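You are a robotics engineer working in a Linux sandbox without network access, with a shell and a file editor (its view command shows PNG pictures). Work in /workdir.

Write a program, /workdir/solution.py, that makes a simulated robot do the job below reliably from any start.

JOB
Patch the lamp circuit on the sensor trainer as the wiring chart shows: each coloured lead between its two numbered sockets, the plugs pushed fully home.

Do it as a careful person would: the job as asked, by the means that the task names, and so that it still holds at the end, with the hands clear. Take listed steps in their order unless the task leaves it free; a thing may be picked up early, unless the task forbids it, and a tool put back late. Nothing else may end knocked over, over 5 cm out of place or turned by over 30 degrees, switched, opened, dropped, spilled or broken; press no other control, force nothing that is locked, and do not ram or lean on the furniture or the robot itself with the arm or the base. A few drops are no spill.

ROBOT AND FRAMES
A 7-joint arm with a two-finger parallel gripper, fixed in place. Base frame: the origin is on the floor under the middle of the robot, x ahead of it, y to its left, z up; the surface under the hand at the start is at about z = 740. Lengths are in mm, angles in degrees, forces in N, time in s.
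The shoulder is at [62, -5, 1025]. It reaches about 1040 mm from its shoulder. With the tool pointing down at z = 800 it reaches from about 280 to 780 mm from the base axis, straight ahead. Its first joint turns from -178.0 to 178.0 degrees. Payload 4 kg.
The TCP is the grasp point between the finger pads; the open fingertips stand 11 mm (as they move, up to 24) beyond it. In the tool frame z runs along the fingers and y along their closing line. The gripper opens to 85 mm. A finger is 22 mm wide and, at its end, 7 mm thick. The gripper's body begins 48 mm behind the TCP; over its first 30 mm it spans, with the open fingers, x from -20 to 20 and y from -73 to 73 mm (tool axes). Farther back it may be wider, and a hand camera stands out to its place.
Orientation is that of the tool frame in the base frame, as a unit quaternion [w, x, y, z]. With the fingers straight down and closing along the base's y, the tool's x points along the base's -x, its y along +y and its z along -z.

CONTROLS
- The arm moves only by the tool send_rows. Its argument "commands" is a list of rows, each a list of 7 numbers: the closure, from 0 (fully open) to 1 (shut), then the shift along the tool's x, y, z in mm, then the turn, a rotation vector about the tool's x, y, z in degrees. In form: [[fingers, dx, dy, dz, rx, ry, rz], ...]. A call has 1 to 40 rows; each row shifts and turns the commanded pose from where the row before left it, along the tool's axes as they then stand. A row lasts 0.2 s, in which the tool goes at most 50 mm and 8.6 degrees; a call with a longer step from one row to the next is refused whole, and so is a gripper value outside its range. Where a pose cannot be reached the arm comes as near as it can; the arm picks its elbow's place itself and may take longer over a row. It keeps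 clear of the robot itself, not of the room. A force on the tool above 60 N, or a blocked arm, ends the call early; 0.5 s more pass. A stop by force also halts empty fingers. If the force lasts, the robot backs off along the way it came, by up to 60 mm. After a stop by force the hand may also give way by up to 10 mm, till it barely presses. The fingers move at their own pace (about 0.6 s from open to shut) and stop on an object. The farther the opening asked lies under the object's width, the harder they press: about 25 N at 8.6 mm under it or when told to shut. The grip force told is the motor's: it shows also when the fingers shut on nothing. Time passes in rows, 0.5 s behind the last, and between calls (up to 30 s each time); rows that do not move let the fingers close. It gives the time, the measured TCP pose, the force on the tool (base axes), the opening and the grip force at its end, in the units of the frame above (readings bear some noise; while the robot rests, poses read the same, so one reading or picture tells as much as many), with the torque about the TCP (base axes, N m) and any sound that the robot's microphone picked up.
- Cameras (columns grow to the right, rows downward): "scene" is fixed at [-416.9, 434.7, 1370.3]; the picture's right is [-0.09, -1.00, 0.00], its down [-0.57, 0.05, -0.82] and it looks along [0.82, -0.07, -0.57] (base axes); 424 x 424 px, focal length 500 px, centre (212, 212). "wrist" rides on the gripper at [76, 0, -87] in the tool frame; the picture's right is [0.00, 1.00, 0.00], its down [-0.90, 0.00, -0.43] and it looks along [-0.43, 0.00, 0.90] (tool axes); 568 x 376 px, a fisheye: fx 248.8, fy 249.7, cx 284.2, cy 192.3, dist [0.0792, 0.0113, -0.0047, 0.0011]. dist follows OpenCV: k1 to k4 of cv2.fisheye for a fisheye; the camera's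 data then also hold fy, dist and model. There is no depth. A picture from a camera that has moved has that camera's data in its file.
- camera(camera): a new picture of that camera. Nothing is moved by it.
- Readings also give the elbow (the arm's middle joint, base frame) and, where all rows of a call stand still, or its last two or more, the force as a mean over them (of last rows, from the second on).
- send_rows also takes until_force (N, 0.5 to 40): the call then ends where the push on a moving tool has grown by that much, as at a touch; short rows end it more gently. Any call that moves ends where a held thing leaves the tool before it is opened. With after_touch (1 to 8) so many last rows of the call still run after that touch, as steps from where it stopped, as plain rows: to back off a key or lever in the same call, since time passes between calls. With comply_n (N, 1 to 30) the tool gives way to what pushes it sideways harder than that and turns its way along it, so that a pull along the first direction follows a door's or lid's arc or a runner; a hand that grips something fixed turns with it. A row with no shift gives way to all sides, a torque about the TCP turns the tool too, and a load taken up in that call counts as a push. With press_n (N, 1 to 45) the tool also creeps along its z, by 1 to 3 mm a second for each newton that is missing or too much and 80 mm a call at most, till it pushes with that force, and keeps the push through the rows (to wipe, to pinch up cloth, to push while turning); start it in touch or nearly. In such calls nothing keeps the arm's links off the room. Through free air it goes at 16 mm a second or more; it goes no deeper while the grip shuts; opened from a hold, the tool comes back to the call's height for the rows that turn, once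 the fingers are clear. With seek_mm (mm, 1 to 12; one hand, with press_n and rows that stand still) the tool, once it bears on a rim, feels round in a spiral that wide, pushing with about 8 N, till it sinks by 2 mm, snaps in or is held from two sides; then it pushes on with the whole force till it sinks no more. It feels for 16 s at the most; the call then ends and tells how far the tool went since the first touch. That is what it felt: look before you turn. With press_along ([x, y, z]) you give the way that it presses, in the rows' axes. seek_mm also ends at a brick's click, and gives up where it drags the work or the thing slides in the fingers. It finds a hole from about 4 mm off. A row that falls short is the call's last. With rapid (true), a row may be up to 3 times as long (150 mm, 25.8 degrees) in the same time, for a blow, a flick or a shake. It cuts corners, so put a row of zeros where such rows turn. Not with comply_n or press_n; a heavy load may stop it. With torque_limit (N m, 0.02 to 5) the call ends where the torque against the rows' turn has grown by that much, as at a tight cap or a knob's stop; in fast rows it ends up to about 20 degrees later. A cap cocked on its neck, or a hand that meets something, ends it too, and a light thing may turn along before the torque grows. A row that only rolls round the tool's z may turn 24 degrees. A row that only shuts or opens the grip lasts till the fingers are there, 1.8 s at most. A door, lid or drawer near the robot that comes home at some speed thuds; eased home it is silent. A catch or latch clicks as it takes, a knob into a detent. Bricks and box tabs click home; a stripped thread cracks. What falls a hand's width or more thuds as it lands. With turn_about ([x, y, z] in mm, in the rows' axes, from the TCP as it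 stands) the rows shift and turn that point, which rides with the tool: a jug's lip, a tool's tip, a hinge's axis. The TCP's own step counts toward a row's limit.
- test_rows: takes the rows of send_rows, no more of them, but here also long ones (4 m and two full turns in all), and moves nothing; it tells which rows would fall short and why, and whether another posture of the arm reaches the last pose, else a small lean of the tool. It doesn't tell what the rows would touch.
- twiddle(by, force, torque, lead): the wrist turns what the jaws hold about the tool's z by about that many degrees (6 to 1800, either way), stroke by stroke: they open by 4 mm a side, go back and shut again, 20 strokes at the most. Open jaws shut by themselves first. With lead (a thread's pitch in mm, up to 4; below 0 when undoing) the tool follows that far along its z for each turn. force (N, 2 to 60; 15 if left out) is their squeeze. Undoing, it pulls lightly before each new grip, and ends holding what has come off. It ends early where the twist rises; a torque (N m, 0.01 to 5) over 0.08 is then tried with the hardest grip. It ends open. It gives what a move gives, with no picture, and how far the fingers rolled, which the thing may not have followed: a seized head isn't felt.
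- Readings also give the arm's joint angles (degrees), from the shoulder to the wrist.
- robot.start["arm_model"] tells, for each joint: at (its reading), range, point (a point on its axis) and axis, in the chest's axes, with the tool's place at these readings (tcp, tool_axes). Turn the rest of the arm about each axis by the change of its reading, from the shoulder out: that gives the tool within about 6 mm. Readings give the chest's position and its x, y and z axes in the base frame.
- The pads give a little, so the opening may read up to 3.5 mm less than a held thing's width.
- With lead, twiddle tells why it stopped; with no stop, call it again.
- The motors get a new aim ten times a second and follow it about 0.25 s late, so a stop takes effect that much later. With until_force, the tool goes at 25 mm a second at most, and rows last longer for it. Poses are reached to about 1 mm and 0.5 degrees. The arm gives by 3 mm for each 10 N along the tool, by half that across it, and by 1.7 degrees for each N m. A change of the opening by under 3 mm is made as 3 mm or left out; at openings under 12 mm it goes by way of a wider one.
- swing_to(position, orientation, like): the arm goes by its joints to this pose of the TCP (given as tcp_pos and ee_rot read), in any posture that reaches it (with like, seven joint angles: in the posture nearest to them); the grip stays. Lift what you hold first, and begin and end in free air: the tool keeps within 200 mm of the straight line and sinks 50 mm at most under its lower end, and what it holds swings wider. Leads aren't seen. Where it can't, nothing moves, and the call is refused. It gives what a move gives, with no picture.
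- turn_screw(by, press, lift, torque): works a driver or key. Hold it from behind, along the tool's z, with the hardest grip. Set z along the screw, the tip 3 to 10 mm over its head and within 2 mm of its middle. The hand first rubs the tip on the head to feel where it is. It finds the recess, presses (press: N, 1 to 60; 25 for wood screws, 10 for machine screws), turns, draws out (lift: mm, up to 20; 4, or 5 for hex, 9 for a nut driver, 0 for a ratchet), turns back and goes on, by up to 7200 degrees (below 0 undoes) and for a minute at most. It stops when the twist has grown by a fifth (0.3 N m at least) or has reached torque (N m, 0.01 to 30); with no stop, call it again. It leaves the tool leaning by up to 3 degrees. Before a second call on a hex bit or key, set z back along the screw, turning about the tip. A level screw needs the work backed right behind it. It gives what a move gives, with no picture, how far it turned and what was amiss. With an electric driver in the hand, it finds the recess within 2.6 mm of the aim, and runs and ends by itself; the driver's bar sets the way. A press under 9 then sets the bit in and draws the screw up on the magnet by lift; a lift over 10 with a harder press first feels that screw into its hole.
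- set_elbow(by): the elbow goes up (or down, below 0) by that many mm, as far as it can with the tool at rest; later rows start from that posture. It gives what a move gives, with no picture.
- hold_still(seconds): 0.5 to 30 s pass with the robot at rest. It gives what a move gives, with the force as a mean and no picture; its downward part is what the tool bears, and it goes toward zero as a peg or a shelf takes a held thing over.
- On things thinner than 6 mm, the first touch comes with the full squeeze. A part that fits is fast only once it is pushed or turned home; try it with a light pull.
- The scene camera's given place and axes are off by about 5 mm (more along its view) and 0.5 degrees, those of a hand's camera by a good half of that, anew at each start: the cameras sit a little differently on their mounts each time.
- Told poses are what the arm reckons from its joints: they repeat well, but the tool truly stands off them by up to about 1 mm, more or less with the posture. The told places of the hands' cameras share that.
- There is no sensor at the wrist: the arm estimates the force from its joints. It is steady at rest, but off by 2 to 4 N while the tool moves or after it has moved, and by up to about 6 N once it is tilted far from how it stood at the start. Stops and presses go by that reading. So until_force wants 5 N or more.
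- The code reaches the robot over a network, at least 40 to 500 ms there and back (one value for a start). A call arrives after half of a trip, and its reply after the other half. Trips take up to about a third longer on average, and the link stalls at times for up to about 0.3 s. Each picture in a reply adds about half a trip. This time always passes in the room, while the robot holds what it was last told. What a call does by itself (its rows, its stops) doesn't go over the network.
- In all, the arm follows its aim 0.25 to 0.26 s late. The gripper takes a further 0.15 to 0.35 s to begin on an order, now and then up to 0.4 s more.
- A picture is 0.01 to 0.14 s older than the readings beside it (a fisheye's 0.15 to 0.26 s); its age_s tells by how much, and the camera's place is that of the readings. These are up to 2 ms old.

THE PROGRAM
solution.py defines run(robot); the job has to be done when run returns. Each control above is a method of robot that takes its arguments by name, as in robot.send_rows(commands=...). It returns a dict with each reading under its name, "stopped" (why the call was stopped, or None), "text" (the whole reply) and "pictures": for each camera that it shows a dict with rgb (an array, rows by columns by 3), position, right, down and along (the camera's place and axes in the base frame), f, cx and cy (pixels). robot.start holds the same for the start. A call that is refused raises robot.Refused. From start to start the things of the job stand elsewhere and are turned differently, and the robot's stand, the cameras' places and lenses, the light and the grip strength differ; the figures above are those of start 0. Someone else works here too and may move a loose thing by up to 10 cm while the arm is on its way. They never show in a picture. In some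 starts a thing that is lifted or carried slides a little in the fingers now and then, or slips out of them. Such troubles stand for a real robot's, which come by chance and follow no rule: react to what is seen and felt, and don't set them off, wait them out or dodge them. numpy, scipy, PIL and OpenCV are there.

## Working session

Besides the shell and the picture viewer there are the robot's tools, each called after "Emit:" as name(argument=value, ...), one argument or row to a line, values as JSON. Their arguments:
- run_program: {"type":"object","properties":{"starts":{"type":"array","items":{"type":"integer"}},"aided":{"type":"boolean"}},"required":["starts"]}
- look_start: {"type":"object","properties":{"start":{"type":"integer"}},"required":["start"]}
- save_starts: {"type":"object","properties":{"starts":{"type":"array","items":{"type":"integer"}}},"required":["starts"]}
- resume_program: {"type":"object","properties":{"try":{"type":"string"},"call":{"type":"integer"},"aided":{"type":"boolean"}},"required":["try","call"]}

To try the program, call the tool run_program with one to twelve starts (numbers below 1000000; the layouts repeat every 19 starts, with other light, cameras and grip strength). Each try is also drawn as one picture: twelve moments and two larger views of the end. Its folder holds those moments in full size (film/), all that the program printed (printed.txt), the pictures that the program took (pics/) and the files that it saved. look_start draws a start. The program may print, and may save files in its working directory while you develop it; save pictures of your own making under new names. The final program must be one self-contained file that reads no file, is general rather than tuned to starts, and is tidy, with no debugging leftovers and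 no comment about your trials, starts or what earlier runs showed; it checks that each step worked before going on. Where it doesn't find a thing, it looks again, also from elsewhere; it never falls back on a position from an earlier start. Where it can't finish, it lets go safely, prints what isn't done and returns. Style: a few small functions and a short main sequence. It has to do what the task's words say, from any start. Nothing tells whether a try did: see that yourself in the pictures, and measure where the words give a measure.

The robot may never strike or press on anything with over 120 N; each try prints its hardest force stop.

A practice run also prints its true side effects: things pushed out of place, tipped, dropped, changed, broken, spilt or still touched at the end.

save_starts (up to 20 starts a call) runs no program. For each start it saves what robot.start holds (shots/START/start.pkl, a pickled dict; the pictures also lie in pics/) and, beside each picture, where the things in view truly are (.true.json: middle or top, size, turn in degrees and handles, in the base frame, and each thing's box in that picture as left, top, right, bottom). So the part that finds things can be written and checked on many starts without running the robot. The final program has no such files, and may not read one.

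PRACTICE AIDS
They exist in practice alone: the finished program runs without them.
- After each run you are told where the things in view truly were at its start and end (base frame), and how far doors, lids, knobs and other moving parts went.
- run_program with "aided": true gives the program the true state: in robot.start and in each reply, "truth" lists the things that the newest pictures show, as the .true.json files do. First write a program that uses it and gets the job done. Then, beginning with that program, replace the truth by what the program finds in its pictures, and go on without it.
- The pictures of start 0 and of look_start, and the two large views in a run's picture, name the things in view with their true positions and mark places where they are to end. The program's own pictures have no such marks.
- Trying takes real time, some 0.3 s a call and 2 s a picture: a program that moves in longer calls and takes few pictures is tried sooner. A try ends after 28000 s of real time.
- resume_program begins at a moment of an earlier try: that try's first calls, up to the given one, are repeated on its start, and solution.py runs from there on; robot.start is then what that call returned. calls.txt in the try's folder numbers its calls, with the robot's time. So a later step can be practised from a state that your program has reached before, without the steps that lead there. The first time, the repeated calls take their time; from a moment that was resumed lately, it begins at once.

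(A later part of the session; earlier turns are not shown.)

```bash
cd /workdir && sed -n 1,560p main.py
```

```text
"""Patches the sensor trainer's lamp circuit as the wiring chart shows."""
from collections import Counter
from contextlib import suppress
from dataclasses import dataclass, field
from itertools import permutations

import cv2
import numpy as np
from scipy.optimize import least_squares
from scipy.spatial.transform import Rotation

# Lengths are in mm, angles in degrees, forces in N.
UP = np.array([0.0, 0.0, 1.0])
COLOURS = ("red", "purple", "green", "black", "blue")

# The trainer. Its frame: origin at the middle of the top's front edge,
# u to the right along the front, n from the front to the back, z up.
LENGTH, DEPTH, HEIGHT = 380.0, 80.0, 62.0
PITCH, SOCKET_Z = 37.0, -30.0
STRIP_COLOURS = ((200, 140, 40), (205, 55, 50), (70, 140, 75), (125, 120, 120), (70, 115, 185))
# The chart: its lean, the length of its row of dots, its half width and the tints of its inks.
CHART_LEAN, CHART_SPAN, CHART_HALF = 20.0, 315.0, 200.0
INK_TINTS = {"red": (1.0, -0.2), "purple": (1.0, 1.1), "green": (-0.7, -0.65), "black": (0.15, -0.15),
             "blue": (-0.35, 0.65)}
# A plug: half width and half length of its body, length of its pin, how far it stands out of a socket.
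HALF_W, HALF_L, PIN, STICK_OUT = 5.5, 15.0, 16.0, 42.0
# A lead: its length between the middles of its plugs, and the course of its cable when it lies as a U.
LEAD = 312.0
U_SHAPE = np.array([[-38, -55], [38, -55], [-40, -100], [40, -100], [0, -135]])
# The robot.
SHOULDER, ARM_REACH, WRIST = np.array([60.0, 0.0, 1025.0]), 712.0, 310.0
WORKPLACE = np.array([400.0, 400.0, 740.0 + HEIGHT])
FINGERTIP, FULL_GAP, NARROW_GAP = 24.0, 85.5, 18.0
GRIP_BACK, GUARD, STIFFNESS = 4.0, 9.0, 2.0


class Trouble(Exception):
    """A step did not work."""


# ------------------------------------------------------------------- geometry

def heading(yaw):
    return np.array([np.cos(np.radians(yaw)), np.sin(np.radians(yaw)), 0.0])


def bearing(vector):
    return np.degrees(np.arctan2(vector[1], vector[0]))


def wrap(angle):
    return (angle + 180.0) % 360.0 - 180.0


def turn(vector):
    return Rotation.from_rotvec(vector, degrees=True).as_matrix()


def distance(a, b):
    return np.linalg.norm(np.subtract(a, b), axis=-1)


def ramp(x, low, high):
    return np.clip((x - low) / (high - low), 0.0, 1.0)


def lattice(*axes):
    return np.stack(np.meshgrid(*axes, indexing="ij"), -1).reshape(-1, len(axes))


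def disc(size):
    return cv2.getStructuringElement(cv2.MORPH_ELLIPSE, (size, size))


def socket_u(socket):
    return (socket - 5.5) * PITCH


@dataclass
class Frame:
    """An origin and three axes (as columns) in the base frame."""
    origin: np.ndarray
    axes: np.ndarray

    @property
    def yaw(self):
        return bearing(self.axes[:, 1])

    def world(self, local):
        return self.origin + np.asarray(local, float) @ self.axes.T

    def local(self, point):
        return (np.asarray(point, float) - self.origin) @ self.axes

    def grid(self, xs, ys, z=0.0):
        """Points of the frame's plane z: columns xs, rows ys."""
        x, y = np.meshgrid(xs, ys)
        return self.world(np.stack([x, y, np.full(x.shape, z)], -1))


def level(origin, yaw):
    """A level frame: y along the heading yaw, x to its right, z up."""
    return Frame(np.asarray(origin, float), np.column_stack([heading(yaw - 90), heading(yaw), UP]))


class View:
    """A picture with its camera; mount corrects the camera's given place and axes."""

    def __init__(self, picture, mount=(0.0,) * 6):
        self.picture, self.rgb = picture, picture["rgb"]
        self.smooth = cv2.GaussianBlur(self.rgb.astype(np.float32), (0, 0), 0.6)
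        axes = np.column_stack([picture["right"], picture["down"], picture["along"]])
        self.eye = np.asarray(picture["position"], float) + axes @ mount[:3]
        self.axes = axes @ turn(mount[3:])

    def project(self, points):
        pic = self.picture
        x, y, z = np.moveaxis((np.asarray(points, float) - self.eye) @ self.axes, -1, 0)
        if pic.get("model") == "fisheye":
            radius = np.hypot(x, y) + 1e-9
            angle = np.minimum(np.arctan2(radius, z), 1.5)
            scale = angle * np.polyval([*pic["dist"][::-1], 1.0], angle ** 2) / radius
        else:
            scale = 1.0 / np.maximum(z, 1e-3)
        return np.stack([pic["cx"] + pic["f"] * x * scale,
                         pic["cy"] + pic.get("fy", pic["f"]) * y * scale], -1)

    def plan(self, image, frame, xs, ys, z=0.0):
        """An image of this view as a plan of the frame's plane z: columns xs, rows ys."""
        return cv2.remap(image, self.project(frame.grid(xs, ys, z)).astype(np.float32), None, cv2.INTER_LINEAR)


def tints(rgb):
    """log(R/G), log(B/G) and log brightness."""
    r, g, b = np.log(rgb.astype(np.float32) + 6).transpose(2, 0, 1)
    return np.dstack([r - g, b - g, (r + g + b) / 3])


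# --------------------------------------------------------- seeing the trainer

def search_trainer(view, near, span):
    """The trainer's rough frame within span of a point, by its row of coloured strips; None if unseen."""
    step, white, weights = 4.0, 230.0, np.float32([1, 1, 0.3])
    us, ns = np.arange(-188, 189, step), np.arange(6, 44, step)
    model = np.full((len(ns), len(us), 3), white, np.float32)
    strips = np.array(STRIP_COLOURS)[np.clip((us + 5 * PITCH) // (2 * PITCH), 0, 4).astype(int)]
    model[(ns > 19) & (ns < 32)] = 0.8 * strips + 0.2 * white
    model = tints(cv2.GaussianBlur(model, (0, 0), 1.0)) * weights
    grid = np.arange(-span - 200, span + 200, step)
    plan = tints(view.plan(view.rgb, level(near, 90.0), grid, grid)) * weights
    plan += np.random.default_rng(0).normal(0, 0.03, plan.shape).astype(np.float32)  # no flat areas to match
    middle, best = float(-grid[0] / step), (0.5, None)
    for yaw in np.arange(0.0, 360.0, 3.0):
        turned = cv2.warpAffine(plan, cv2.getRotationMatrix2D((middle, middle), yaw - 90, 1), plan.shape[:2],
                                borderMode=cv2.BORDER_REPLICATE)
        _, score, _, (x, y) = cv2.minMaxLoc(cv2.matchTemplate(turned, model, cv2.TM_CCOEFF_NORMED))
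        if score > best[0]:
            best = score, level(level(near, yaw).world([grid[x] - us[0], grid[y] - ns[0], 0]), yaw)
    return best[1]


def top_print(us, ns):
    """Where the trainer's top is printed with module outlines and name strips."""
    u, n = np.meshgrid(us, ns)
    side = np.abs((u + 5 * PITCH) % (2 * PITCH) - PITCH)
    module = (np.abs(u) < 5 * PITCH) & (side < 36) & (n > 3) & (n < 77)
    blank = (side < 35) & (n > 4) & (n < 76) & ((n < 19) | (n > 32))
    return module & ~blank


def peak(scores):
    """Height and sub-pixel place (column, row) of a score map's peak; height 0 at the map's rim."""
    _, top, _, (x, y) = cv2.minMaxLoc(scores)
    if not (0 < x < scores.shape[1] - 1 and 0 < y < scores.shape[0] - 1):
        return 0.0, None
    before, after = scores[[y, y - 1], [x - 1, x]], scores[[y, y + 1], [x + 1, x]]
    return top, np.array([x, y]) + 0.5 * (before - after) / (before + after - 2 * top - 1e-9)


def trainer_marks(view, trainer, reach):
    """Corners of the print found within reach of where they are expected: rows of u, n, column, row."""
    step, marks = 0.25, []
    grey = view.rgb.astype(np.float32).mean(2)
    size = np.array(grey.shape[::-1])
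    for u in (np.arange(6) - 2.5) * 2 * PITCH:
        for n0, n1, half in ((1, 13, 8), (14, 37, 6), (68, 79, 8)):
            u0, u1 = max(u - half, -188), min(u + half, 188)
            corners = view.project(trainer.grid([u0, u1], [n0, n1]))
            if corners.min() < 3 or (corners > size - 4).any():
                continue
            us, ns = np.arange(u0, u1, step) + step / 2, np.arange(n0, n1, step) + step / 2
            model = cv2.GaussianBlur(np.float32(~top_print(us, ns)), (0, 0), 1.5)
            seen = view.plan(grey, trainer, np.arange(u0 - reach, u1 + reach, step) + step / 2,
                             np.arange(n0 - reach, n1 + reach, step) + step / 2)
            score, place = peak(cv2.matchTemplate(seen, model, cv2.TM_CCOEFF_NORMED))
            if score > 0.62:
                mark = np.array([u, (n0 + n1) / 2])
                marks.append([*mark, *view.project(trainer.world([*(mark + place * step - reach), 0]))])
    return np.array(marks).reshape(-1, 4)


def mark_errors(view, trainer, marks):
    return view.project(trainer.world(np.c_[marks[:, :2], np.zeros(len(marks))])) - marks[:, 2:]


def fit_trainer(view, trainer, height_slack=1.0):
    """The trainer's exact frame from a rough one; None if its print is not there."""
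    height = trainer.origin[2]
    for reach in (10, 3):
        marks = trainer_marks(view, trainer, reach)
        if len(marks) < 4:
            return None

        def errors(x):
            return np.r_[mark_errors(view, level(x[:3], x[3]), marks).ravel(), 0.3 * (x[2] - height) / height_slack]

        x = np.r_[trainer.origin, trainer.yaw]
        for scale in (3.0, 0.6):
            x = least_squares(errors, x, loss="cauchy", f_scale=scale).x
        trainer = level(x[:3], x[3])
    good = marks[np.hypot(*mark_errors(view, trainer, marks).T) < 1.5]
    return trainer if len(good) >= 4 and np.ptp(good[:, 0]) > PITCH else None


def locate_trainer(view, former, height_slack=1.0):
    """The trainer's frame in a hand camera's view, also if it has been moved; None if unseen."""
    near = fit_trainer(view, former, height_slack)
    if near and distance(near.origin[:2], former.origin[:2]) < 5:
        return near
    rough = search_trainer(view, former.origin, 150)
    return rough and fit_trainer(view, rough, height_slack) or near


def fit_mount(pictures, frames):
    """The hand camera's mount and the trainer's frame that agree with all pictures, and the error (px)."""
    marks = [trainer_marks(View(p), f, 3) for p, f in zip(pictures, frames)]

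    def errors(x):
        return [mark_errors(View(p, x[4:]), level(x[:3], x[3]), m) for p, m in zip(pictures, marks)]

    def cost(x):
        return np.r_[np.concatenate(errors(x)).ravel(), x[4:7] / 6, x[7:] / 0.6]

    x = np.r_[frames[-1].origin, frames[-1].yaw, np.zeros(6)]
    for scale in (5.0, 0.6):
        x = least_squares(cost, x, loss="soft_l1", f_scale=scale).x
    return x[4:], level(x[:3], x[3]), max(np.median(np.hypot(*e.T)) for e in errors(x))


# ---------------------------------------------------------- reading the chart

def dot_row(rgb):
    """The ten evenly spaced dark dots of the chart's diagram, left to right, in a flat view of it."""
    light = rgb.max(2).astype(np.float32)
    ink = cv2.GaussianBlur(1 - light / (cv2.morphologyEx(light, cv2.MORPH_CLOSE, disc(25)) + 1), (0, 0), 2.5)
    spots = np.argwhere((ink > 0.3) & (ink == cv2.dilate(ink, disc(15))) & (light > 0))[:, ::-1]
    part, skew = np.meshgrid(np.linspace(0, 1, 10), np.linspace(-0.24, 0.24, 25))
    part += skew * part * (1 - part)
    best = 0.3, []
    for first, last in permutations(spots, 2):
        across, down = last - first
        if 220 < across < 460 and abs(down) < 0.5 * across:
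            rows = np.float32(first + part[..., None] * (last - first))
            scores = cv2.remap(ink, rows, None, cv2.INTER_LINEAR).min(1)
            if scores.max() > best[0]:
                best = scores.max(), rows[scores.argmax()]
    return best[1]


def stem_colour(rgb, dot):
    """The colour of the line that runs down from a dot."""
    patch = cv2.getRectSubPix(rgb, (21, 7), (float(dot[0]), float(dot[1]) + 12))
    across = tints(np.median(patch, axis=0)[None])[0]
    tint = across[5:-5][across[5:-5, 2].argmin()] - across[across[:, 2].argmax()]
    return min(INK_TINTS, key=lambda colour: distance(tint[:2] / max(-tint[2], 0.05), INK_TINTS[colour]))


def read_chart(view, trainer):
    """The two sockets of each colour and the frame of the chart's foot; None if it cannot be read."""
    board = Frame(trainer.world([0, 120, -HEIGHT]), trainer.axes @ turn([90 - CHART_LEAN, 0, 0]))
    xs, ys = np.arange(-380.0, 380.0), np.arange(380.0, 40.0, -1)
    flat = view.plan(view.rgb, board, xs, ys)
    dots = dot_row(flat)
    names = [stem_colour(flat, dot) for dot in dots]
    wiring = {colour: [k for k, name in enumerate(names, 1) if name == colour] for colour in COLOURS}
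    if any(len(sockets) != 2 for sockets in wiring.values()):
        return None
    rays = np.array([board.world([xs[0] + x, ys[0] - y, 0]) for x, y in dots[[0, -1]]]) - view.eye
    rays /= np.abs(rays[:, 2:])
    left, right = view.eye + rays * CHART_SPAN / distance(*rays)
    row = level((left + right) / 2, bearing(right - left) + 90)
    height = row.origin[2] - board.origin[2]
    return wiring, level(row.world([0, -height * np.tan(np.radians(CHART_LEAN)), -height]), row.yaw)


# ----------------------------------------------------------- seeing the leads

def unblend(smooth):
    """A picture whose thin lines, which blend with their ground, are given their full colour."""
    ground = cv2.medianBlur(np.uint8(smooth), 11) + np.float32(1)
    dark = (1 - smooth / ground)[..., :2].max(2, keepdims=True)
    gain = 1 + ramp(dark, 0.15, 0.28) * (0.58 / np.clip(dark, 0.28, 0.58) - 1)
    return np.clip(ground + (smooth - ground) * gain, 0, 255)


def colour_maps(smooth):
    """How much each pixel looks like each lead, and like the wooden table, 0 to 1."""
    a, b, _ = tints(smooth).transpose(2, 0, 1)
    light = smooth.max(2)
    purple = ramp(b, -0.12, 0.12) * ramp(a, 0.25, 0.45)
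    green = ramp(a + 0.3 * b, -0.05, -0.3) * ramp(a, 0.25, 0.05) * ramp(b, -0.2, -0.35) * ramp(light, 235, 215)
    blue = ramp(b - a, -0.3, 0.1) * ramp(a, 0.35, 0.2) * ramp(b, -0.15, 0.05) * ramp(smooth.min(2), 235, 205)
    red = ramp(a + 0.6 * b, 0.25, 0.55) * ramp(a, 0.45, 0.65) * (1 - cv2.dilate(np.maximum(purple, blue), disc(3)))
    wide, narrow = (light / (cv2.morphologyEx(light, cv2.MORPH_CLOSE, disc(size)) + 1) for size in (41, 11))
    black = np.maximum(ramp(wide, 0.75, 0.5) * ramp(b, -0.8, -0.55), ramp(narrow, 0.68, 0.48))
    black *= 1 - cv2.dilate(np.maximum.reduce([red, purple, green, blue]), disc(3))
    wood = np.maximum(ramp(b, -0.33, -0.43), ramp(light, 238, 248))
    return {"red": red, "purple": purple, "green": green, "black": black, "blue": blue, "wood": wood}


def silhouette(view, frame, low, high):
    """The picture's mask of a box between two corners given in a frame."""
    ticks = [np.linspace(a, b, 2 + int((b - a) / 12)) for a, b in zip(low, high)]
    mask = np.zeros(view.rgb.shape[:2], np.uint8)
    long = int(np.argmax([len(t) for t in ticks]))
    for a, b in zip(ticks[long], ticks[long][1:]):
        slab = lattice(*[(a, b) if i == long else t for i, t in enumerate(ticks)])
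        cv2.fillConvexPoly(mask, cv2.convexHull(np.int32(view.project(frame.world(slab)).round())), 1)
    return mask > 0


def hand_mask(view, tool, gap):
    """Where the hand, or the dark corners of the fisheye, fill the picture."""
    tip, side = FINGERTIP - 13 * (gap / FULL_GAP) ** 2, gap / 2
    rows, columns = np.indices(view.rgb.shape[:2])
    mask = np.hypot(columns - view.picture["cx"], rows - view.picture["cy"]) > 1.17 * view.picture["f"]
    for half, inner, outer, back, front in ((12.5, -1, 10, 40, -1.5), (15, -1, 20, 50, 15), (20, -1, 32, 65, 38),
                                            (20, 10, 48, 80, 50), (20, 20, 66, 92, 64)):
        for sign in (-1, 1):
            near, far = sorted([sign * (side + inner), sign * (side + outer)])
            mask |= silhouette(view, tool, (-half, near, tip - back), (half, far, tip - front))
    return mask | (rows > 0.9 * len(rows))


@dataclass(eq=False)
class Plug:
    """A loose plug: a frame at the middle of its body with y along the pin, and how sure the find is."""
    colour: str
    frame: Frame
    score: float


def plug_probes():
    """Points that tell a plug's outline: rows of (along, across) as parts of its half size,
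    (along, across) in mm on top of that, and the weight of its own colour there."""
    sides = lattice(np.linspace(-0.75, 0.75, 7), [-1, 1])
    ends = lattice([-1, 1], [-0.55, 0, 0.55])
    groups = [(sides, sides * [0, -1.2], 0.35), (ends, ends * [-1.2, 0], 0.2), (sides * [1, 0.25], 0, 0.2),
              (ends * 0, lattice([-19, -22, -25], [-1, 1]), 0.25),
              (sides, sides * [0, 1.2], -0.4), (sides, sides * [0, 3.0], -0.3),
              (ends[3:], [1.2, 0], -0.15), (ends[3:] * 0, lattice([21, 25, 29], [0]), -0.15),
              (lattice([-1], [-0.95, 0.95]), [-2.0, 0], -0.12)]
    return np.vstack([np.c_[part, np.broadcast_to(extra, part.shape), np.full(len(part), weight / len(part))]
                      for part, extra, weight in groups])


PROBES = plug_probes()


def other_colours(plans, *colours):
    return np.maximum.reduce([plans[colour] for colour in COLOURS if colour not in colours])


class Table:
    """A plan of the leads in a hand camera's view, in the trainer's frame, at a lying plug's axis."""
    STEP, LEFT, FRONT, Z = 0.8, -480.0, -380.0, HALF_W - HEIGHT

    def __init__(self, view, job):
        self.trainer, self.eye = job.trainer, job.trainer.local(view.eye)
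        self.us, self.ns = np.arange(self.LEFT, -self.LEFT, self.STEP), np.arange(self.FRONT, 140, self.STEP)
        hidden = (hand_mask(view, job.arm.tool, job.arm.opening)
                  | silhouette(view, self.trainer, (-LENGTH / 2 - 1, -1, -HEIGHT), (LENGTH / 2 + 1, DEPTH + 1, 0))
                  | silhouette(view, self.trainer, (-170, 40, 0), (200, 75, 22)))
        self.solid = np.outer(np.abs(self.ns - DEPTH / 2) < DEPTH / 2, np.abs(self.us) < LENGTH / 2)
        for u in map(socket_u, job.plugged):
            hidden |= silhouette(view, self.trainer, (u - 7, -STICK_OUT, SOCKET_Z - 7), (u + 7, 0, SOCKET_Z + 7))
            self.solid |= np.outer((self.ns > -STICK_OUT) & (self.ns < 0), np.abs(self.us - u) < HALF_W)
        self.bodies, self.leads = (
            {name: view.plan(np.float32(image * ~hidden), self.trainer, self.us, self.ns, self.Z)
             for name, image in colour_maps(picture).items()} for picture in (view.smooth, unblend(view.smooth)))
        self.wood = self.bodies["wood"]

    def place(self, point):
        return self.trainer.local(point)[..., :2]

    def cell(self, places):
        return np.float32((places - np.array([self.LEFT, self.FRONT])) / self.STEP)

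    def at(self, plan, places):
        """A plan's values at places (u, n)."""
        cells = self.cell(places)
        rows = cells.reshape((1,) * (3 - cells.ndim) + cells.shape)
        return cv2.remap(np.float32(plan), rows, None, cv2.INTER_LINEAR).reshape(cells.shape[:-1])

    def share(self, plan, frame, half_width, back, front):
        """A plan's mean over a strip along a frame's y."""
        points = frame.grid(np.arange(-half_width, half_width + 0.1), np.arange(back, front + 0.1))
        return float(self.at(plan, self.place(points)).mean())

    def clearance(self, *colours):
        """A plan of the distance to the trainer, the table's edge and the leads but for some colours."""
        beyond = cv2.morphologyEx(np.uint8(self.wood < 0.5), cv2.MORPH_OPEN, disc(29))
        own = cv2.dilate(np.maximum.reduce([self.leads[colour] for colour in colours]), disc(9))
        leads = np.uint8((other_colours(self.leads, *colours) > 0.5) & (own < 0.4))
        leads = cv2.morphologyEx(leads, cv2.MORPH_OPEN, disc(3))
        return cv2.distanceTransform(1 - (beyond | leads | self.solid), cv2.DIST_L2, 5) * self.STEP

    def plug_fit(self, own, others, poses):
        """How well a plug at each pose (u, n, angle) explains the colours; other leads may cover it."""
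        slope = (poses[0, :2] - self.eye[:2]) / (self.eye[2] - self.Z)
        angle = np.radians(poses[:, 2:])
        along, across = np.c_[np.cos(angle), np.sin(angle)], np.c_[-np.sin(angle), np.cos(angle)]
        s = np.outer(HALF_L + HALF_W * np.abs(along @ slope), PROBES[:, 0]) + PROBES[:, 2]
        t = np.outer(HALF_W + HALF_W * np.abs(across @ slope), PROBES[:, 1]) + PROBES[:, 3]
        places = poses[:, None, :2] + s[..., None] * along[:, None] + t[..., None] * across[:, None]
        return self.at(own, places) @ PROBES[:, 4] + 0.4 * self.at(others, places) @ np.maximum(PROBES[:, 4], 0)

    def plugs(self, colour):
        """The loose plugs of a colour that may lie in view, the surest first."""
        own, others = self.bodies[colour], other_colours(self.bodies, colour)
        thick = cv2.GaussianBlur(own, (0, 0), 3.0 / self.STEP) - cv2.GaussianBlur(own, (0, 0), 14.0 / self.STEP)
        seeds = np.argwhere((thick > 0.33) & (thick == cv2.dilate(thick, np.ones((15, 15)))))
        found = []
        for row, column in sorted(seeds, key=lambda s: -thick[tuple(s)])[:20]:
            s, t, angle = lattice(np.arange(-14, 15, 2.0), [-2.0, 0.0, 2.0], np.arange(0, 360, 8.0)).T
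            cos, sin = np.cos(np.radians(angle)), np.sin(np.radians(angle))
            poses = np.c_[self.us[column] + s * cos - t * sin, self.ns[row] + s * sin + t * cos, angle]
            for size in (1.0, 0.4, 0.15):
                best = poses[np.argmax(self.plug_fit(own, others, poses))]
                poses = best + size * lattice(*[np.arange(-3.0, 4.0)] * 3) * [0.7, 0.7, 2.5]
            frame = level(self.trainer.world([*best[:2], self.Z]), self.trainer.yaw - 90 + best[2])
            found.append(Plug(colour, frame, float(self.plug_fit(own, others, best[None])[0])))
        return distinct(found)

    def cable(self, plug, length):
        """Frames that face a plug along its cable, by their way from its middle, as far as it can be followed."""
        course = [level(plug.frame.world([0, -22, 0]), plug.frame.yaw)]
        for _ in range(26, length, 4):
            ways = [level(course[-1].origin, course[-1].yaw + bend) for bend in sorted(range(-24, 25, 4), key=abs)]
            fits = [self.share(self.leads[plug.colour], way, 1, -13, -3) for way in ways]
            if max(fits) < 0.3:
                break
            way = ways[int(np.argmax(np.round(fits, 2)))]
            course.append(level(way.world([0, -4, 0]), way.yaw))
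        return dict(zip(range(22, length, 4), course))

    def clutter(self, plug, cable):
        """A plan of all that is not this plug or this stretch of its cable."""
        own, pin = np.zeros((2, *self.wood.shape), np.uint8)
        for mask, points, width in ((own, [frame.origin for frame in cable.values()], 10),
                                    (own, plug.frame.grid([0], [-22, 11])[:, 0], 17),
                                    (pin, plug.frame.grid([0], [15, 30])[:, 0], 8)):
            cv2.polylines(mask, [np.int32(self.cell(self.place(points)).round())], False, 1, int(width / self.STEP))
        leads = np.maximum(self.bodies[plug.colour] * (1 - own),
                           other_colours(self.bodies, plug.colour) - self.leads[plug.colour])
        return np.maximum(ramp(leads, 0.45, 0.75) * (1 - pin), self.solid)


def distinct(plugs):
    """The likely finds, the surest first, each plug only once."""
    kept = []
    for plug in sorted(plugs, key=lambda p: -p.score):
        if plug.score > 0.35 and not any((np.abs(k.frame.local(plug.frame.origin)[:2]) < [9, 28]).all() for k in kept):
            kept.append(plug)
    return kept


def rise(profile, places):
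    """Where a profile rises most steeply."""
    return places[np.gradient(cv2.GaussianBlur(profile[None], (0, 0), 4)[0]).argmax()]


def plug_in_hand(view, tool, colour, z):
    """The middle of the held plug in the tool's frame, given its z; its pin must point forward."""
    light, own = np.log(view.rgb[..., :2].astype(np.float32).sum(2) + 10), colour_maps(view.smooth)[colour]
    xs, ys = np.arange(11, 32, 0.1), np.arange(-9, 9.01, 0.1)
    front = rise(view.plan(light, tool, xs, ys[np.abs(np.abs(ys) - 3.6) < 0.8], z + 5).mean(0), xs)
    across = view.plan(light, tool, np.arange(front - 4, front - 1.5, 0.1), ys, z + 2).mean(1)
    left, right = rise(-across[ys < -3], ys[ys < -3]), rise(across[ys > 3], ys[ys > 3])
    body = view.plan(own, tool, np.arange(front - 9, front - 2), np.arange(-3, 4), z - 5).mean()
    tail = view.plan(own, tool, np.arange(front + 3, front + 9), np.arange(-1, 2), z).mean()
    if body < 0.5 or tail > 0.75:
        raise Trouble(f"no {colour} plug is seen pin first in the fingers")
    return np.array([front - HALF_L, (left + right) / 2 if 9.5 < right - left < 11.5 else 0.0, z])


def plug_in_socket(view, trainer, own, socket):
    """How much a socket shows of a plug's colour: along the body, and where a loose plug bares its pin."""
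    us = socket_u(socket) + np.arange(-1, 1.1, 0.5)
    return [view.plan(own, trainer, us, np.arange(*ns, 0.25), SOCKET_Z + HALF_W).mean() for ns in ((-27, -8), (-3, -1))]


# -------------------------------------------------------------------- the arm

def tool_axes(yaw, lean=0.0):
    """Fingers down, the camera's side toward the heading yaw; a lean tips the fingers that way."""
    return np.column_stack([heading(yaw), heading(yaw - 90), -UP]) @ turn([0, lean, 0])


def within_reach(point):
    """The nearest place at the same height that the hand reaches with its fingers down."""
    x, y, z = point + WRIST * UP - SHOULDER
    return point - np.array([x, y, 0]) * max(0.0, 1 - np.sqrt(ARM_REACH ** 2 - z ** 2) / np.hypot(x, y))


class Arm:
    """Moves the hand in the base frame and keeps the newest readings."""

    def __init__(self, robot):
        self.robot, self.reading, self.gap = robot, robot.start, FULL_GAP
        self.mount = np.zeros(6)
        self.eye = self.tool.local(robot.start["pictures"]["wrist"]["position"])

    @property
    def tool(self):
        w, x, y, z = self.reading["ee_rot"]
        return Frame(np.array(self.reading["tcp_pos"], float), Rotation.from_quat([x, y, z, w]).as_matrix())

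    @property
    def yaw(self):
        return self.tool.yaw + 90

    @property
    def opening(self):
        return self.reading["finger_gap"]

    @property
    def push(self):
        """The force with which the hand presses toward its camera's side."""
        return -self.tool.axes[:, 0] @ self.reading["contact_force"]

    @property
    def holds_plug(self):
        return self.gap == 0 and 8.5 < self.opening < 16.0

    @property
    def holds_cable(self):
        return self.gap == 0 and 1.0 < self.opening < 4.6

    def send(self, steps, rest=0, guard=None):
        """Runs rows of shift and turn, then rows of rest; a guard is the force that stops them."""
        rows = [[1 - self.gap / FULL_GAP, *map(float, step)] for step in steps + [np.zeros(6)] * rest]
        options = {"until_force": guard} if guard else {}
        for first in range(0, len(rows), 40):
            try:
                self.reading = self.robot.send_rows(commands=rows[first:first + 40], **options)
            except self.robot.Refused as refusal:
                raise Trouble(f"a move was refused: {refusal}") from refusal
            if self.reading["stopped"]:
                raise Trouble(f"a move was stopped: {self.reading['stopped']}")
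```

```bash
cd /workdir && sed -n 560,1100p main.py
```

```text
                raise Trouble(f"a move was stopped: {self.reading['stopped']}")

    def grip(self, gap):
        self.gap = gap
        self.send([], rest=2)

    def advance(self, length):
        """Shifts the aim toward the camera's side, and waits for the force to settle."""
        count = int(abs(length) / 5) + 1
        self.send([[length / count, 0, 0, 0, 0, 0]] * count, rest=2)

    def move(self, position, yaw=None, lean=0.0, stride=40.0, rest=0, guard=None):
        """Goes straight to a pose, turning the way round that the last joint allows."""
        tool, joint = self.tool, self.reading["joint angles"][6]
        start_lean = np.degrees(np.arcsin(tool.axes[:, 2] @ heading(self.yaw)))
        swing = 0.0 if yaw is None else wrap(yaw - self.yaw)
        if abs(swing) > 20:
            twist = joint + wrap(self.yaw - bearing(tool.origin) - joint)
            swing = wrap(yaw - bearing(position)) - twist + wrap(bearing(position) - bearing(tool.origin))
        shift = position - tool.origin
        count = int(max(np.linalg.norm(shift) / stride, np.hypot(swing, lean - start_lean) / 7.5)) + 1
        axes, steps = tool.axes, []
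        for part in np.arange(1, count + 1) / count:
            after = tool_axes(self.yaw + part * swing, start_lean + part * (lean - start_lean))
            steps.append(np.r_[shift @ axes / count, Rotation.from_matrix(axes.T @ after).as_rotvec(degrees=True)])
            axes = after
        self.send(steps, rest, guard)
        if distance(self.tool.origin, position) > 8:
            raise Trouble("a place is out of reach")

    def creep(self, position, yaw=None):
        """A slow move that stops where the hand meets something or a cable comes taut."""
        self.move(position, yaw, stride=15, guard=GUARD)

    def lower(self, z):
        """Goes down to a height, gently at the end, where a touch stops it."""
        x, y, height = self.tool.origin
        if height > z + 20:
            self.creep(np.array([x, y, z + 16]))
        with suppress(Trouble):
            self.move(np.array([x, y, z]), stride=2, guard=6)

    def view(self):
        return View(self.robot.camera(camera="wrist")["pictures"]["wrist"], self.mount)

    def look_from(self, eye, yaw, lean=0.0):
        """Takes a picture with the hand's camera at a place."""
        self.move(within_reach(eye - tool_axes(yaw, lean) @ self.eye), yaw, lean, rest=2)
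        return self.view()


# ------------------------------------------------------------ getting to know

@dataclass
class Job:
    """What is known of the work so far."""
    arm: Arm
    trainer: Frame
    wiring: dict
    chart: Frame
    table: Table = None
    plugged: dict = field(default_factory=dict)  # socket: colour
    snapped: set = field(default_factory=set)  # sockets in which the plug was heard to go home
    loose: set = field(default_factory=set)  # sockets whose plug needs another push
    tries: Counter = field(default_factory=Counter)  # by colour, and by socket for the further pushes
    misses: Counter = field(default_factory=Counter)  # by socket
    grips: list = field(default_factory=list)  # where the fingers have shut so far
    mirages: list = field(default_factory=list)  # where a closer look showed no plug

    @property
    def height(self):
        """The hand's height over the table."""
        return self.trainer.local(self.arm.tool.origin)[2] + HEIGHT

    def empty(self, colour):
        return [socket for socket in self.wiring[colour] if socket not in self.plugged]

    def above(self, place, height):
        """The point at a height over a place (u, n) of the table."""
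        return self.trainer.world([*place[:2], height - HEIGHT])

    def refit(self, trainer):
        """Takes over a new find of the trainer, which stays at its height."""
        if trainer:
            self.trainer = level([*trainer.origin[:2], self.trainer.origin[2]], trainer.yaw)
        return bool(trainer)


def spot_trainer(arm):
    """The trainer's rough frame, from the scene camera or else from the hand's, high over the table."""
    trainer = search_trainer(View(arm.robot.camera(camera="scene")["pictures"]["scene"]), WORKPLACE, 450)
    for yaw in (45, 10, 80):
        trainer = trainer or search_trainer(arm.look_from(500 * heading(yaw) + 1200 * UP, yaw, 30), WORKPLACE, 450)
    if not trainer:
        raise Trouble("the trainer is not found")
    return trainer


def calibrate(arm, trainer):
    """Finds how the hand's camera sits, from three views of the trainer; gives the trainer's exact frame."""
    pictures, frames = [], []
    arm.mount = np.zeros(6)
    for eye, yaw, lean in (((0, 0, 340), 0, 30), ((-50, 30, 190), 80, 0), ((50, 30, 190), -80, 0), ((0, 0, 200), 0, 10)):
        view = arm.look_from(trainer.world(eye), trainer.yaw + yaw, lean)
        found = locate_trainer(view, trainer, 8)
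        if found:
            pictures, frames, trainer = pictures + [view.picture], frames + [found], found
        if len(frames) == 3:
            arm.mount, trainer, error = fit_mount(pictures, frames)
            if error < 0.8:
                return trainer, View(pictures[0], arm.mount)
            break
    raise Trouble("the views of the trainer do not agree")


def begin(arm):
    """Finds the trainer, reads the chart and sets up the job."""
    trainer, view = calibrate(arm, spot_trainer(arm))
    chart = read_chart(view, trainer)
    for eye in ((0, -60, 340), (-90, 20, 340), (90, 20, 340)):
        chart = chart or read_chart(arm.look_from(trainer.world(eye), trainer.yaw, 35), trainer)
    if not chart:
        raise Trouble("the chart cannot be read")
    return Job(arm, trainer, *chart)


def survey(job):
    """Looks over the whole work: where the trainer stands, what is plugged in, where the leads lie."""
    job.arm.gap = FULL_GAP
    for _ in range(3):
        former = job.trainer
        view = job.arm.look_from(former.world([0, -60, 260]), former.yaw, 5)
        if not job.refit(locate_trainer(view, former)):
            job.refit(locate_trainer(job.arm.look_from(former.world([0, 0, 340]), former.yaw, 25), former))
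        elif distance(job.trainer.origin, former.origin) < 15:
            break
    else:
        raise Trouble("the trainer is not seen")
    maps, job.loose = colour_maps(view.smooth), set()
    for socket, colour in list(job.plugged.items()):
        body, front = plug_in_socket(view, job.trainer, maps[colour], socket)
        if body < 0.2:
            del job.plugged[socket]
            job.snapped.discard(socket)
        elif front < (0.4 if socket in job.snapped else 0.8):
            job.loose.add(socket)
    job.table = Table(view, job)


def find_plugs(job, colour):
    """The loose plugs of a lead, from left to right; looks from other sides if none is plain to see."""
    plugs = []
    for eye in (None, (-220, -40, 230), (220, -50, 230), (0, -140, 220)):
        table = Table(job.arm.look_from(job.trainer.world(eye), job.trainer.yaw, 5), job) if eye else job.table
        plugs = [plug for plug in distinct(plugs + table.plugs(colour))
                 if plug.score > 0.7 or all(distance(plug.frame.origin, place) > 10 for place in job.mirages)]
        if plugs and plugs[0].score > 0.57:
            break
    if not plugs:
        raise Trouble(f"no loose {colour} plug is seen")
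    plugs = plugs[:1] + [plug for plug in plugs[1:len(job.empty(colour))] if plug.score > 0.57]
    return sorted(plugs, key=lambda plug: job.table.place(plug.frame.origin)[0])


def look_closely(job, roughs, back):
    """Looks down on plugs from a little behind them; gives that view's plan and those that are there."""
    colour, yaw = roughs[0].colour, bearing(sum(heading(rough.frame.yaw) for rough in roughs))
    middle = np.mean([rough.frame.origin for rough in roughs], 0)
    job.arm.gap = NARROW_GAP
    table = Table(job.arm.look_from(level(middle, yaw).world([0, -back, 200]), yaw), job)
    plugs = [plug for plug in table.plugs(colour)
             if plug.score > 0.62 and distance(plug.frame.origin, middle) < 22 + max(2 * back, 0)]
    if not plugs:
        job.mirages += [rough.frame.origin for rough in roughs]
        raise Trouble(f"the {colour} plug is not where it was seen")
    return table, plugs[:len(job.empty(colour))]


# ------------------------------------------------------------------- planning

def next_lead(job):
    """The lead to work on: from left to right, so that the loops leave the table free on their right."""
    order = sorted(job.wiring, key=job.wiring.get)
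    return next((colour for colour in order if job.empty(colour) and job.tries[colour] < 12), None)


def lies_ready(job, plugs):
    """Whether a loose lead lies free on the right of its first socket, with its pins to the trainer."""
    if len(plugs) < 2:
        return False
    table, colour = job.table, plugs[0].colour
    clearance, tail = table.clearance(colour), np.array([socket_u(job.wiring[colour][0]), -STICK_OUT])
    left, right = (table.at(clearance, table.place(plug.frame.grid([0], [-15, -4, 7, 28]))) for plug in plugs)
    (u, n), chord = table.place(plugs[0].frame.origin), table.place(plugs[1].frame.origin) - tail
    dragged = tail + chord * min(1.0, 0.58 + 53 / np.hypot(*chord))
    return (left[:3].min() > 15 and min(left[3], right.min()) > 5 and table.at(clearance, dragged) > 18
            and 80 < chord[0] < 320 and all(abs(wrap(plug.frame.yaw - job.trainer.yaw)) < 65 for plug in plugs)
            and (u > max(map(socket_u, job.plugged), default=u - 1) or n < -110))


def free_place(job, colours, us):
    """The best place (u, n) for the middle between the plugs of a lead, with u in a range and some
    leads thought away, and how crowded it is there."""
    table, places = job.table, lattice(np.arange(*us, 6.0), np.arange(-150.0, -70, 6))
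    clearance = table.clearance(*colours)
    plugs = table.at(clearance, places[:, None] + lattice([-30, 30], [-15, 5, 25])).min(1)
    beyond = np.array([distance(point, within_reach(point)) for point in (job.above(p, 190) for p in places)])
    cable = table.at(clearance, places[:, None] + U_SHAPE)
    crowding = 4 * ramp(plugs, 40, 10) + 2 * ramp(cable, 15, 0).mean(1) + beyond / 15
    best = np.argmin(crowding + distance(places, [socket_u(job.wiring[colours[0]][0]) + 170, -105]) / 150)
    return places[best], crowding[best]


def next_carry(job, colour):
    """Which loose lead is to be carried where: this one before its sockets, or one that takes that room."""
    stage = socket_u(job.wiring[colour][0]) + np.array([70, 231])
    place, crowding = free_place(job, [colour], stage)
    for other in job.wiring:
        if crowding > 2.5 and other != colour and len(job.empty(other)) == 2:
            freed, then = free_place(job, [colour, other], stage)
            if then < 1.5:
                aside, there = free_place(job, [other], (freed[0] + 120, 440))
                if there < 2.5:
                    return other, aside
    return colour, place


def has_room(job, site):
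    """Whether the hand, gripping at a site, stays clear of the trainer and the chart."""
    links = job.trainer.local(site.grid(np.linspace(-52, 52, 14), [-16, 0, 16]))[..., :2]
    camera = job.chart.local(site.grid([-28, 28], [48, 104]))
    return not ((np.abs(links - [0, DEPTH / 2]) < [LENGTH / 2, DEPTH / 2]).all(-1).any()
                or ((np.abs(camera[..., 0]) < CHART_HALF) & (camera[..., 1] > 20)).any())


def site_cost(job, table, clutter, site):
    """How bad a site is for the fingers: what lies in their way, the table's edge, earlier grips there."""
    return (150 * table.share(clutter, site, 12, -13, 13) + 10 * table.share(clutter, site, 18, -13, 13)
            + 200 * table.share(table.solid, site, 22, -13, 13) + 1000 * (not has_room(job, site))
            + 10 * ramp(table.share(table.wood, site, 24, -13, 13), 0.55, 0.3)
            + sum(2 for place in job.grips if distance(site.origin, place) < 7))


def best_site(job, options):
    """Takes the cheapest of some (cost, way from the plug's middle, site, plug); gives all but its cost."""
    cost, way, site, plug = min(options, key=lambda option: option[0], default=(np.inf,) * 4)
    if cost > 1000:
        raise Trouble("the hand has no room at the lead")
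    job.grips.append(site.origin)
    return way, site, plug


def plug_site(job, table, plug):
    """Where to grip a plug: on its body, or on its cable if that is freer or passes under a loop."""
    cable = table.cable(plug, 125)
    clutter = table.clutter(plug, cable)
    sites = {way: level(plug.frame.world([0, -way, 0]), plug.frame.yaw) for way in range(-12, 17, 2)}
    under = [way for way, site in {**sites, **cable}.items()
             if table.share(clutter, site, 8 if way < 60 else 2, -2, 2) > 0.25]
    sites.update({way: site for way, site in cable.items() if 36 < way < 112})
    way, site, _ = best_site(job, [
        (site_cost(job, table, clutter, site) + (2 + way / 60 if way > 20 else abs(way - GRIP_BACK) / 10)
         + 8 * (way < max(under, default=way)), way, site, plug) for way, site in sites.items()])
    return way, site, [y for y in range(-24, 34, 2) if table.share(clutter, plug.frame, 11, y - 2, y + 2) > 0.08]


def bight_site(job, table, plugs):
    """Where to grip a lead's cable near its middle."""
    options = []
    for plug in plugs:
        cable = table.cable(plug, 215)
        clutter = table.clutter(plug, cable)
        options += [(site_cost(job, table, clutter, site) + abs(way - LEAD / 2) / 20, way, site, plug)
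                    for way, site in cable.items() if 60 < way < 200]
    return best_site(job, options)[:2]


def clear_spot(job, colour, socket):
    """A free place (u, n) for a plug, near its socket and within the reach of the lead's plugged end."""
    table, spots = job.table, lattice(np.arange(-330, 331, 6.0), np.arange(-200, -69, 6.0))
    room = table.at(table.clearance(colour), spots[:, None] + [[0, -15], [0, 0], [0, 25]]).min(1)
    costs = distance(spots, [socket_u(socket) + 60, -110]) / 100 + 8 * ramp(room, 35, 4)
    for plugged in set(job.wiring[colour]) & set(job.plugged):
        costs += ramp(np.abs(distance(spots, [socket_u(plugged), -STICK_OUT]) - 150), 25, 75) * 6
    return spots[costs.argmin()]


# --------------------------------------------------------------------- acting

def release(job):
    """Opens the fingers and raises them clear of the work."""
    arm = job.arm
    arm.grip(NARROW_GAP)
    arm.move(arm.tool.origin + max(job.above((0, 0), 120)[2] - arm.tool.origin[2], 0) * UP, stride=20)


def put_down(job, place, yaw=None):
    """Lays what the hand holds on the table at a place (u, n), and lets go."""
    job.arm.creep(job.above(place, job.height), yaw)
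    job.arm.lower(job.above(place, FINGERTIP + 1.5)[2])
    release(job)


def shut_on_plug(arm):
    arm.grip(0)
    if not arm.holds_plug:
        raise Trouble(f"the fingers shut on {arm.opening} mm, not on a plug")


def pinch_cable(job, site):
    """Feels down to the table at a site and grips the cable there."""
    arm = job.arm
    arm.move(site.origin + 112 * UP, site.yaw)
    arm.lower(job.above((0, 0), FINGERTIP - 3)[2])
    arm.move(arm.tool.origin + 0.5 * UP)
    arm.grip(0)
    if not arm.holds_cable:
        raise Trouble(f"the fingers shut on {arm.opening} mm, not on one cable")


def carry(job, roughs, place):
    """Lifts a loose lead by the middle of its cable, and lays it down as a U with its plugs on both
    sides of a place (u, n) and their pins to the trainer."""
    arm = job.arm
    table, plugs = look_closely(job, roughs, 50)
    way, site = bight_site(job, table, plugs)
    lead = level(np.mean([plug.frame.origin for plug in plugs], 0),
                 bearing(sum(heading(plug.frame.yaw) for plug in plugs)))
    yaw = site.yaw + job.trainer.yaw - lead.yaw
    depth, height = min(way, LEAD - way) - 12, max(way, LEAD - way) + PIN + FINGERTIP
    bight = np.array([np.clip(lead.local(site.origin)[0], -40, 40) * (len(plugs) - 1), -depth])
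    pinch_cable(job, site)
    u, n = table.place(site.origin)
    arm.creep(within_reach(job.above((u, n), height + 55)))
    for part, z in ((0.1, height + 55), (0.1, height), (0.65, 0.65 * height), (1, 45)):
        if not arm.holds_cable:
            raise Trouble(f"the {plugs[0].colour} lead has slipped out of the fingers")
        arm.creep(within_reach(job.above(place + part * bight, z)), yaw)
    put_down(job, place + bight)


def take(job, rough):
    """Looks closely at a plug, grips it and lifts it. Gives its middle in the tool's frame and whether
    it lay free, or None if it could only be drawn into the open by its cable."""
    arm = job.arm
    table, (plug, *_) = look_closely(job, [rough], -20)
    way, site, crossings = plug_site(job, table, plug)
    if way > 20:
        pinch_cable(job, site)
        arm.creep(arm.tool.origin - min(way, 80) * heading(site.yaw) + 4 * UP)
        return release(job)
    arm.move(site.origin + 112 * UP, site.yaw)
    arm.lower(job.above((0, 0), FINGERTIP + 1)[2])
    shut_on_plug(arm)
    hold = np.array([arm.tool.local(plug.frame.origin)[0], 0, job.height - max(arm.opening / 2, HALF_W)])
    ahead = [y for y in crossings if y > -way]
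    if ahead:
        arm.creep(arm.tool.origin - (HALF_L + PIN + 8 - min(ahead)) * heading(site.yaw) + UP)
    u, n = table.place(arm.tool.origin)
    arm.creep(job.above((u, n), 100))
    if n > -40:
        arm.creep(job.above((u, -70), 100))
    return hold, min(crossings, default=np.inf) > HALF_L + 2 and abs(way - GRIP_BACK) < 4.5


def hand_for(job, hold, socket, offset):
    """Where the hand has to be for the held plug's tip to stand at an offset (u, n, z) from a socket."""
    tip = job.trainer.world(np.array([socket_u(socket), 0, SOCKET_Z]) + offset)
    return tip - tool_axes(job.trainer.yaw) @ (hold + [HALF_L + PIN, 0, 0])


def line_up(job, colour, socket, hold):
    """Brings the held plug in front of its socket; gives how it is then seen to sit in the hand."""
    arm = job.arm
    arm.creep(hand_for(job, hold, socket, [0, -25, 50]), job.trainer.yaw)
    former = job.trainer
    found = job.refit(locate_trainer(arm.view(), former))
    if distance(job.trainer.origin, former.origin) > 5:
        arm.creep(hand_for(job, hold, socket, [0, -25, 50]), job.trainer.yaw)
    arm.move(hand_for(job, hold, socket, [0, -20, 0]), job.trainer.yaw, stride=15, rest=2, guard=GUARD)
    view = arm.view()
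    if not (job.refit(fit_trainer(view, job.trainer)) or found):
        raise Trouble("the trainer is not where it was seen")
    if not arm.holds_plug:
        raise Trouble(f"the {colour} plug has slipped out of the fingers")
    return plug_in_hand(view, arm.tool, colour, hold[2])


def pin_depth(job, hold):
    return job.trainer.local(job.arm.tool.world(hold + [HALF_L + PIN, 0, 0]))[1]


def feel_into(job, socket, hold):
    """Pushes the pin into the socket, too lightly to shift the trainer; tries all round if it is blocked."""
    arm = job.arm
    job.misses[socket] += 1
    for u, z in ((0, 0), (0, 3), (0, -3), (2.5, 0), (-2.5, 0))[:2 + job.misses[socket]]:
        aim = hand_for(job, hold, socket, [u, -3, z])
        for _ in range(2):
            if distance(arm.tool.origin, aim) > 0.6:
                arm.move(aim, job.trainer.yaw, stride=8, rest=1)
        pushed = 0.0
        while pushed < 16 and (arm.push < 10.5 or not pushed):
            step = np.clip((12.5 - arm.push) / STIFFNESS, 1, 5)
            arm.advance(step)
            pushed += step
            if pin_depth(job, hold) > 4.5:
                return True
        arm.advance(-pushed)
    return False


def push_home(job, socket, hold):
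    """Pushes a plug that is in its socket until it snaps home, then lets go."""
    arm = job.arm
    step = PIN + 4 - pin_depth(job, hold) - arm.push / STIFFNESS
    with suppress(Trouble):
        for _ in range(7):
            arm.advance(step)
            if "snap" in arm.reading["text"]:
                job.snapped.add(socket)
            if socket in job.snapped or arm.push > 26 or pin_depth(job, hold) > PIN + 3:
                break
            step = 2.0
        arm.advance(-arm.push / STIFFNESS)
    release(job)


def push_again(job, socket):
    """Takes hold of a plug that sits loose in its socket and pushes it home."""
    arm, hold = job.arm, np.array([GRIP_BACK, 0, FINGERTIP - HALF_W + 1])
    job.tries[socket] += 1
    job.snapped.discard(socket)
    arm.gap = NARROW_GAP
    place = hand_for(job, hold, socket, [0, PIN - 5, 0])
    arm.move(place + 75 * UP, job.trainer.yaw)
    arm.lower(place[2])
    shut_on_plug(arm)
    push_home(job, socket, hold)


def plug_in(job, plug, socket):
    """Brings a plug into its socket; if it does not sit true in the fingers, lays it out in the open."""
    taken = take(job, plug)
    if not taken:
        return
    expected, lay_free = taken
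    if lay_free:
        hold = line_up(job, plug.colour, socket, expected)
        if abs(hold[0] - expected[0]) < 3 and hold[0] > -1 and feel_into(job, socket, hold):
            job.plugged[socket], job.mirages = plug.colour, []
            return push_home(job, socket, hold)
        job.arm.creep(hand_for(job, hold, socket, [0, -25, 0]))
        job.arm.creep(hand_for(job, hold, socket, [0, -30, 50]))
    put_down(job, clear_spot(job, plug.colour, socket), job.trainer.yaw)


def next_step(job, colour):
    """Plugs in one end of a lead, or first moves a lead to where that can be done."""
    job.tries[colour] += 1
    plugs, empty = find_plugs(job, colour), job.empty(colour)
    if len(empty) == 1 or job.tries[colour] % 4 == 0 or lies_ready(job, plugs):
        return plug_in(job, plugs[0], empty[0])
    other, place = next_carry(job, colour)
    carry(job, plugs if other == colour else find_plugs(job, other), place)


def let_go(job):
    """After a step that failed: takes what the hand carries back to where it lay, and raises the hand."""
    arm = job.arm
    at_socket = job.trainer.local(arm.tool.origin)[1] > -STICK_OUT and job.height < 70
    if arm.gap == 0 and arm.opening > 1 and job.height > FINGERTIP + 10 and not at_socket:
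        with suppress(Trouble):
            arm.creep(arm.tool.origin + max(100 - job.height, 0) * UP)
        with suppress(Trouble):
            put_down(job, job.table.place(job.grips[-1]))
    with suppress(Trouble):
        release(job)


def work(job):
    """Surveys and takes the next step, until nothing is left that can be done."""
    for _ in range(60):
        try:
            survey(job)
            loose, colour = [socket for socket in job.loose if job.tries[socket] < 3], next_lead(job)
            if loose:
                push_again(job, loose[0])
            elif colour:
                next_step(job, colour)
            else:
                return
        except Trouble as trouble:
            print("Starting this step again:", trouble)
            let_go(job)


def run(robot):
    arm, job = Arm(robot), None
    for _ in range(3):
        try:
            job = job or begin(arm)
        except Trouble as trouble:
            print("Looking again:", trouble)
    if not job:
        print("Not done: no lead is plugged in.")
        return
    work(job)
    for colour, sockets in job.wiring.items():
        for socket in sockets:
            if socket not in job.plugged or socket in job.loose:
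                print(f"Not done: no {colour} plug is fully home in socket {socket}.")
```

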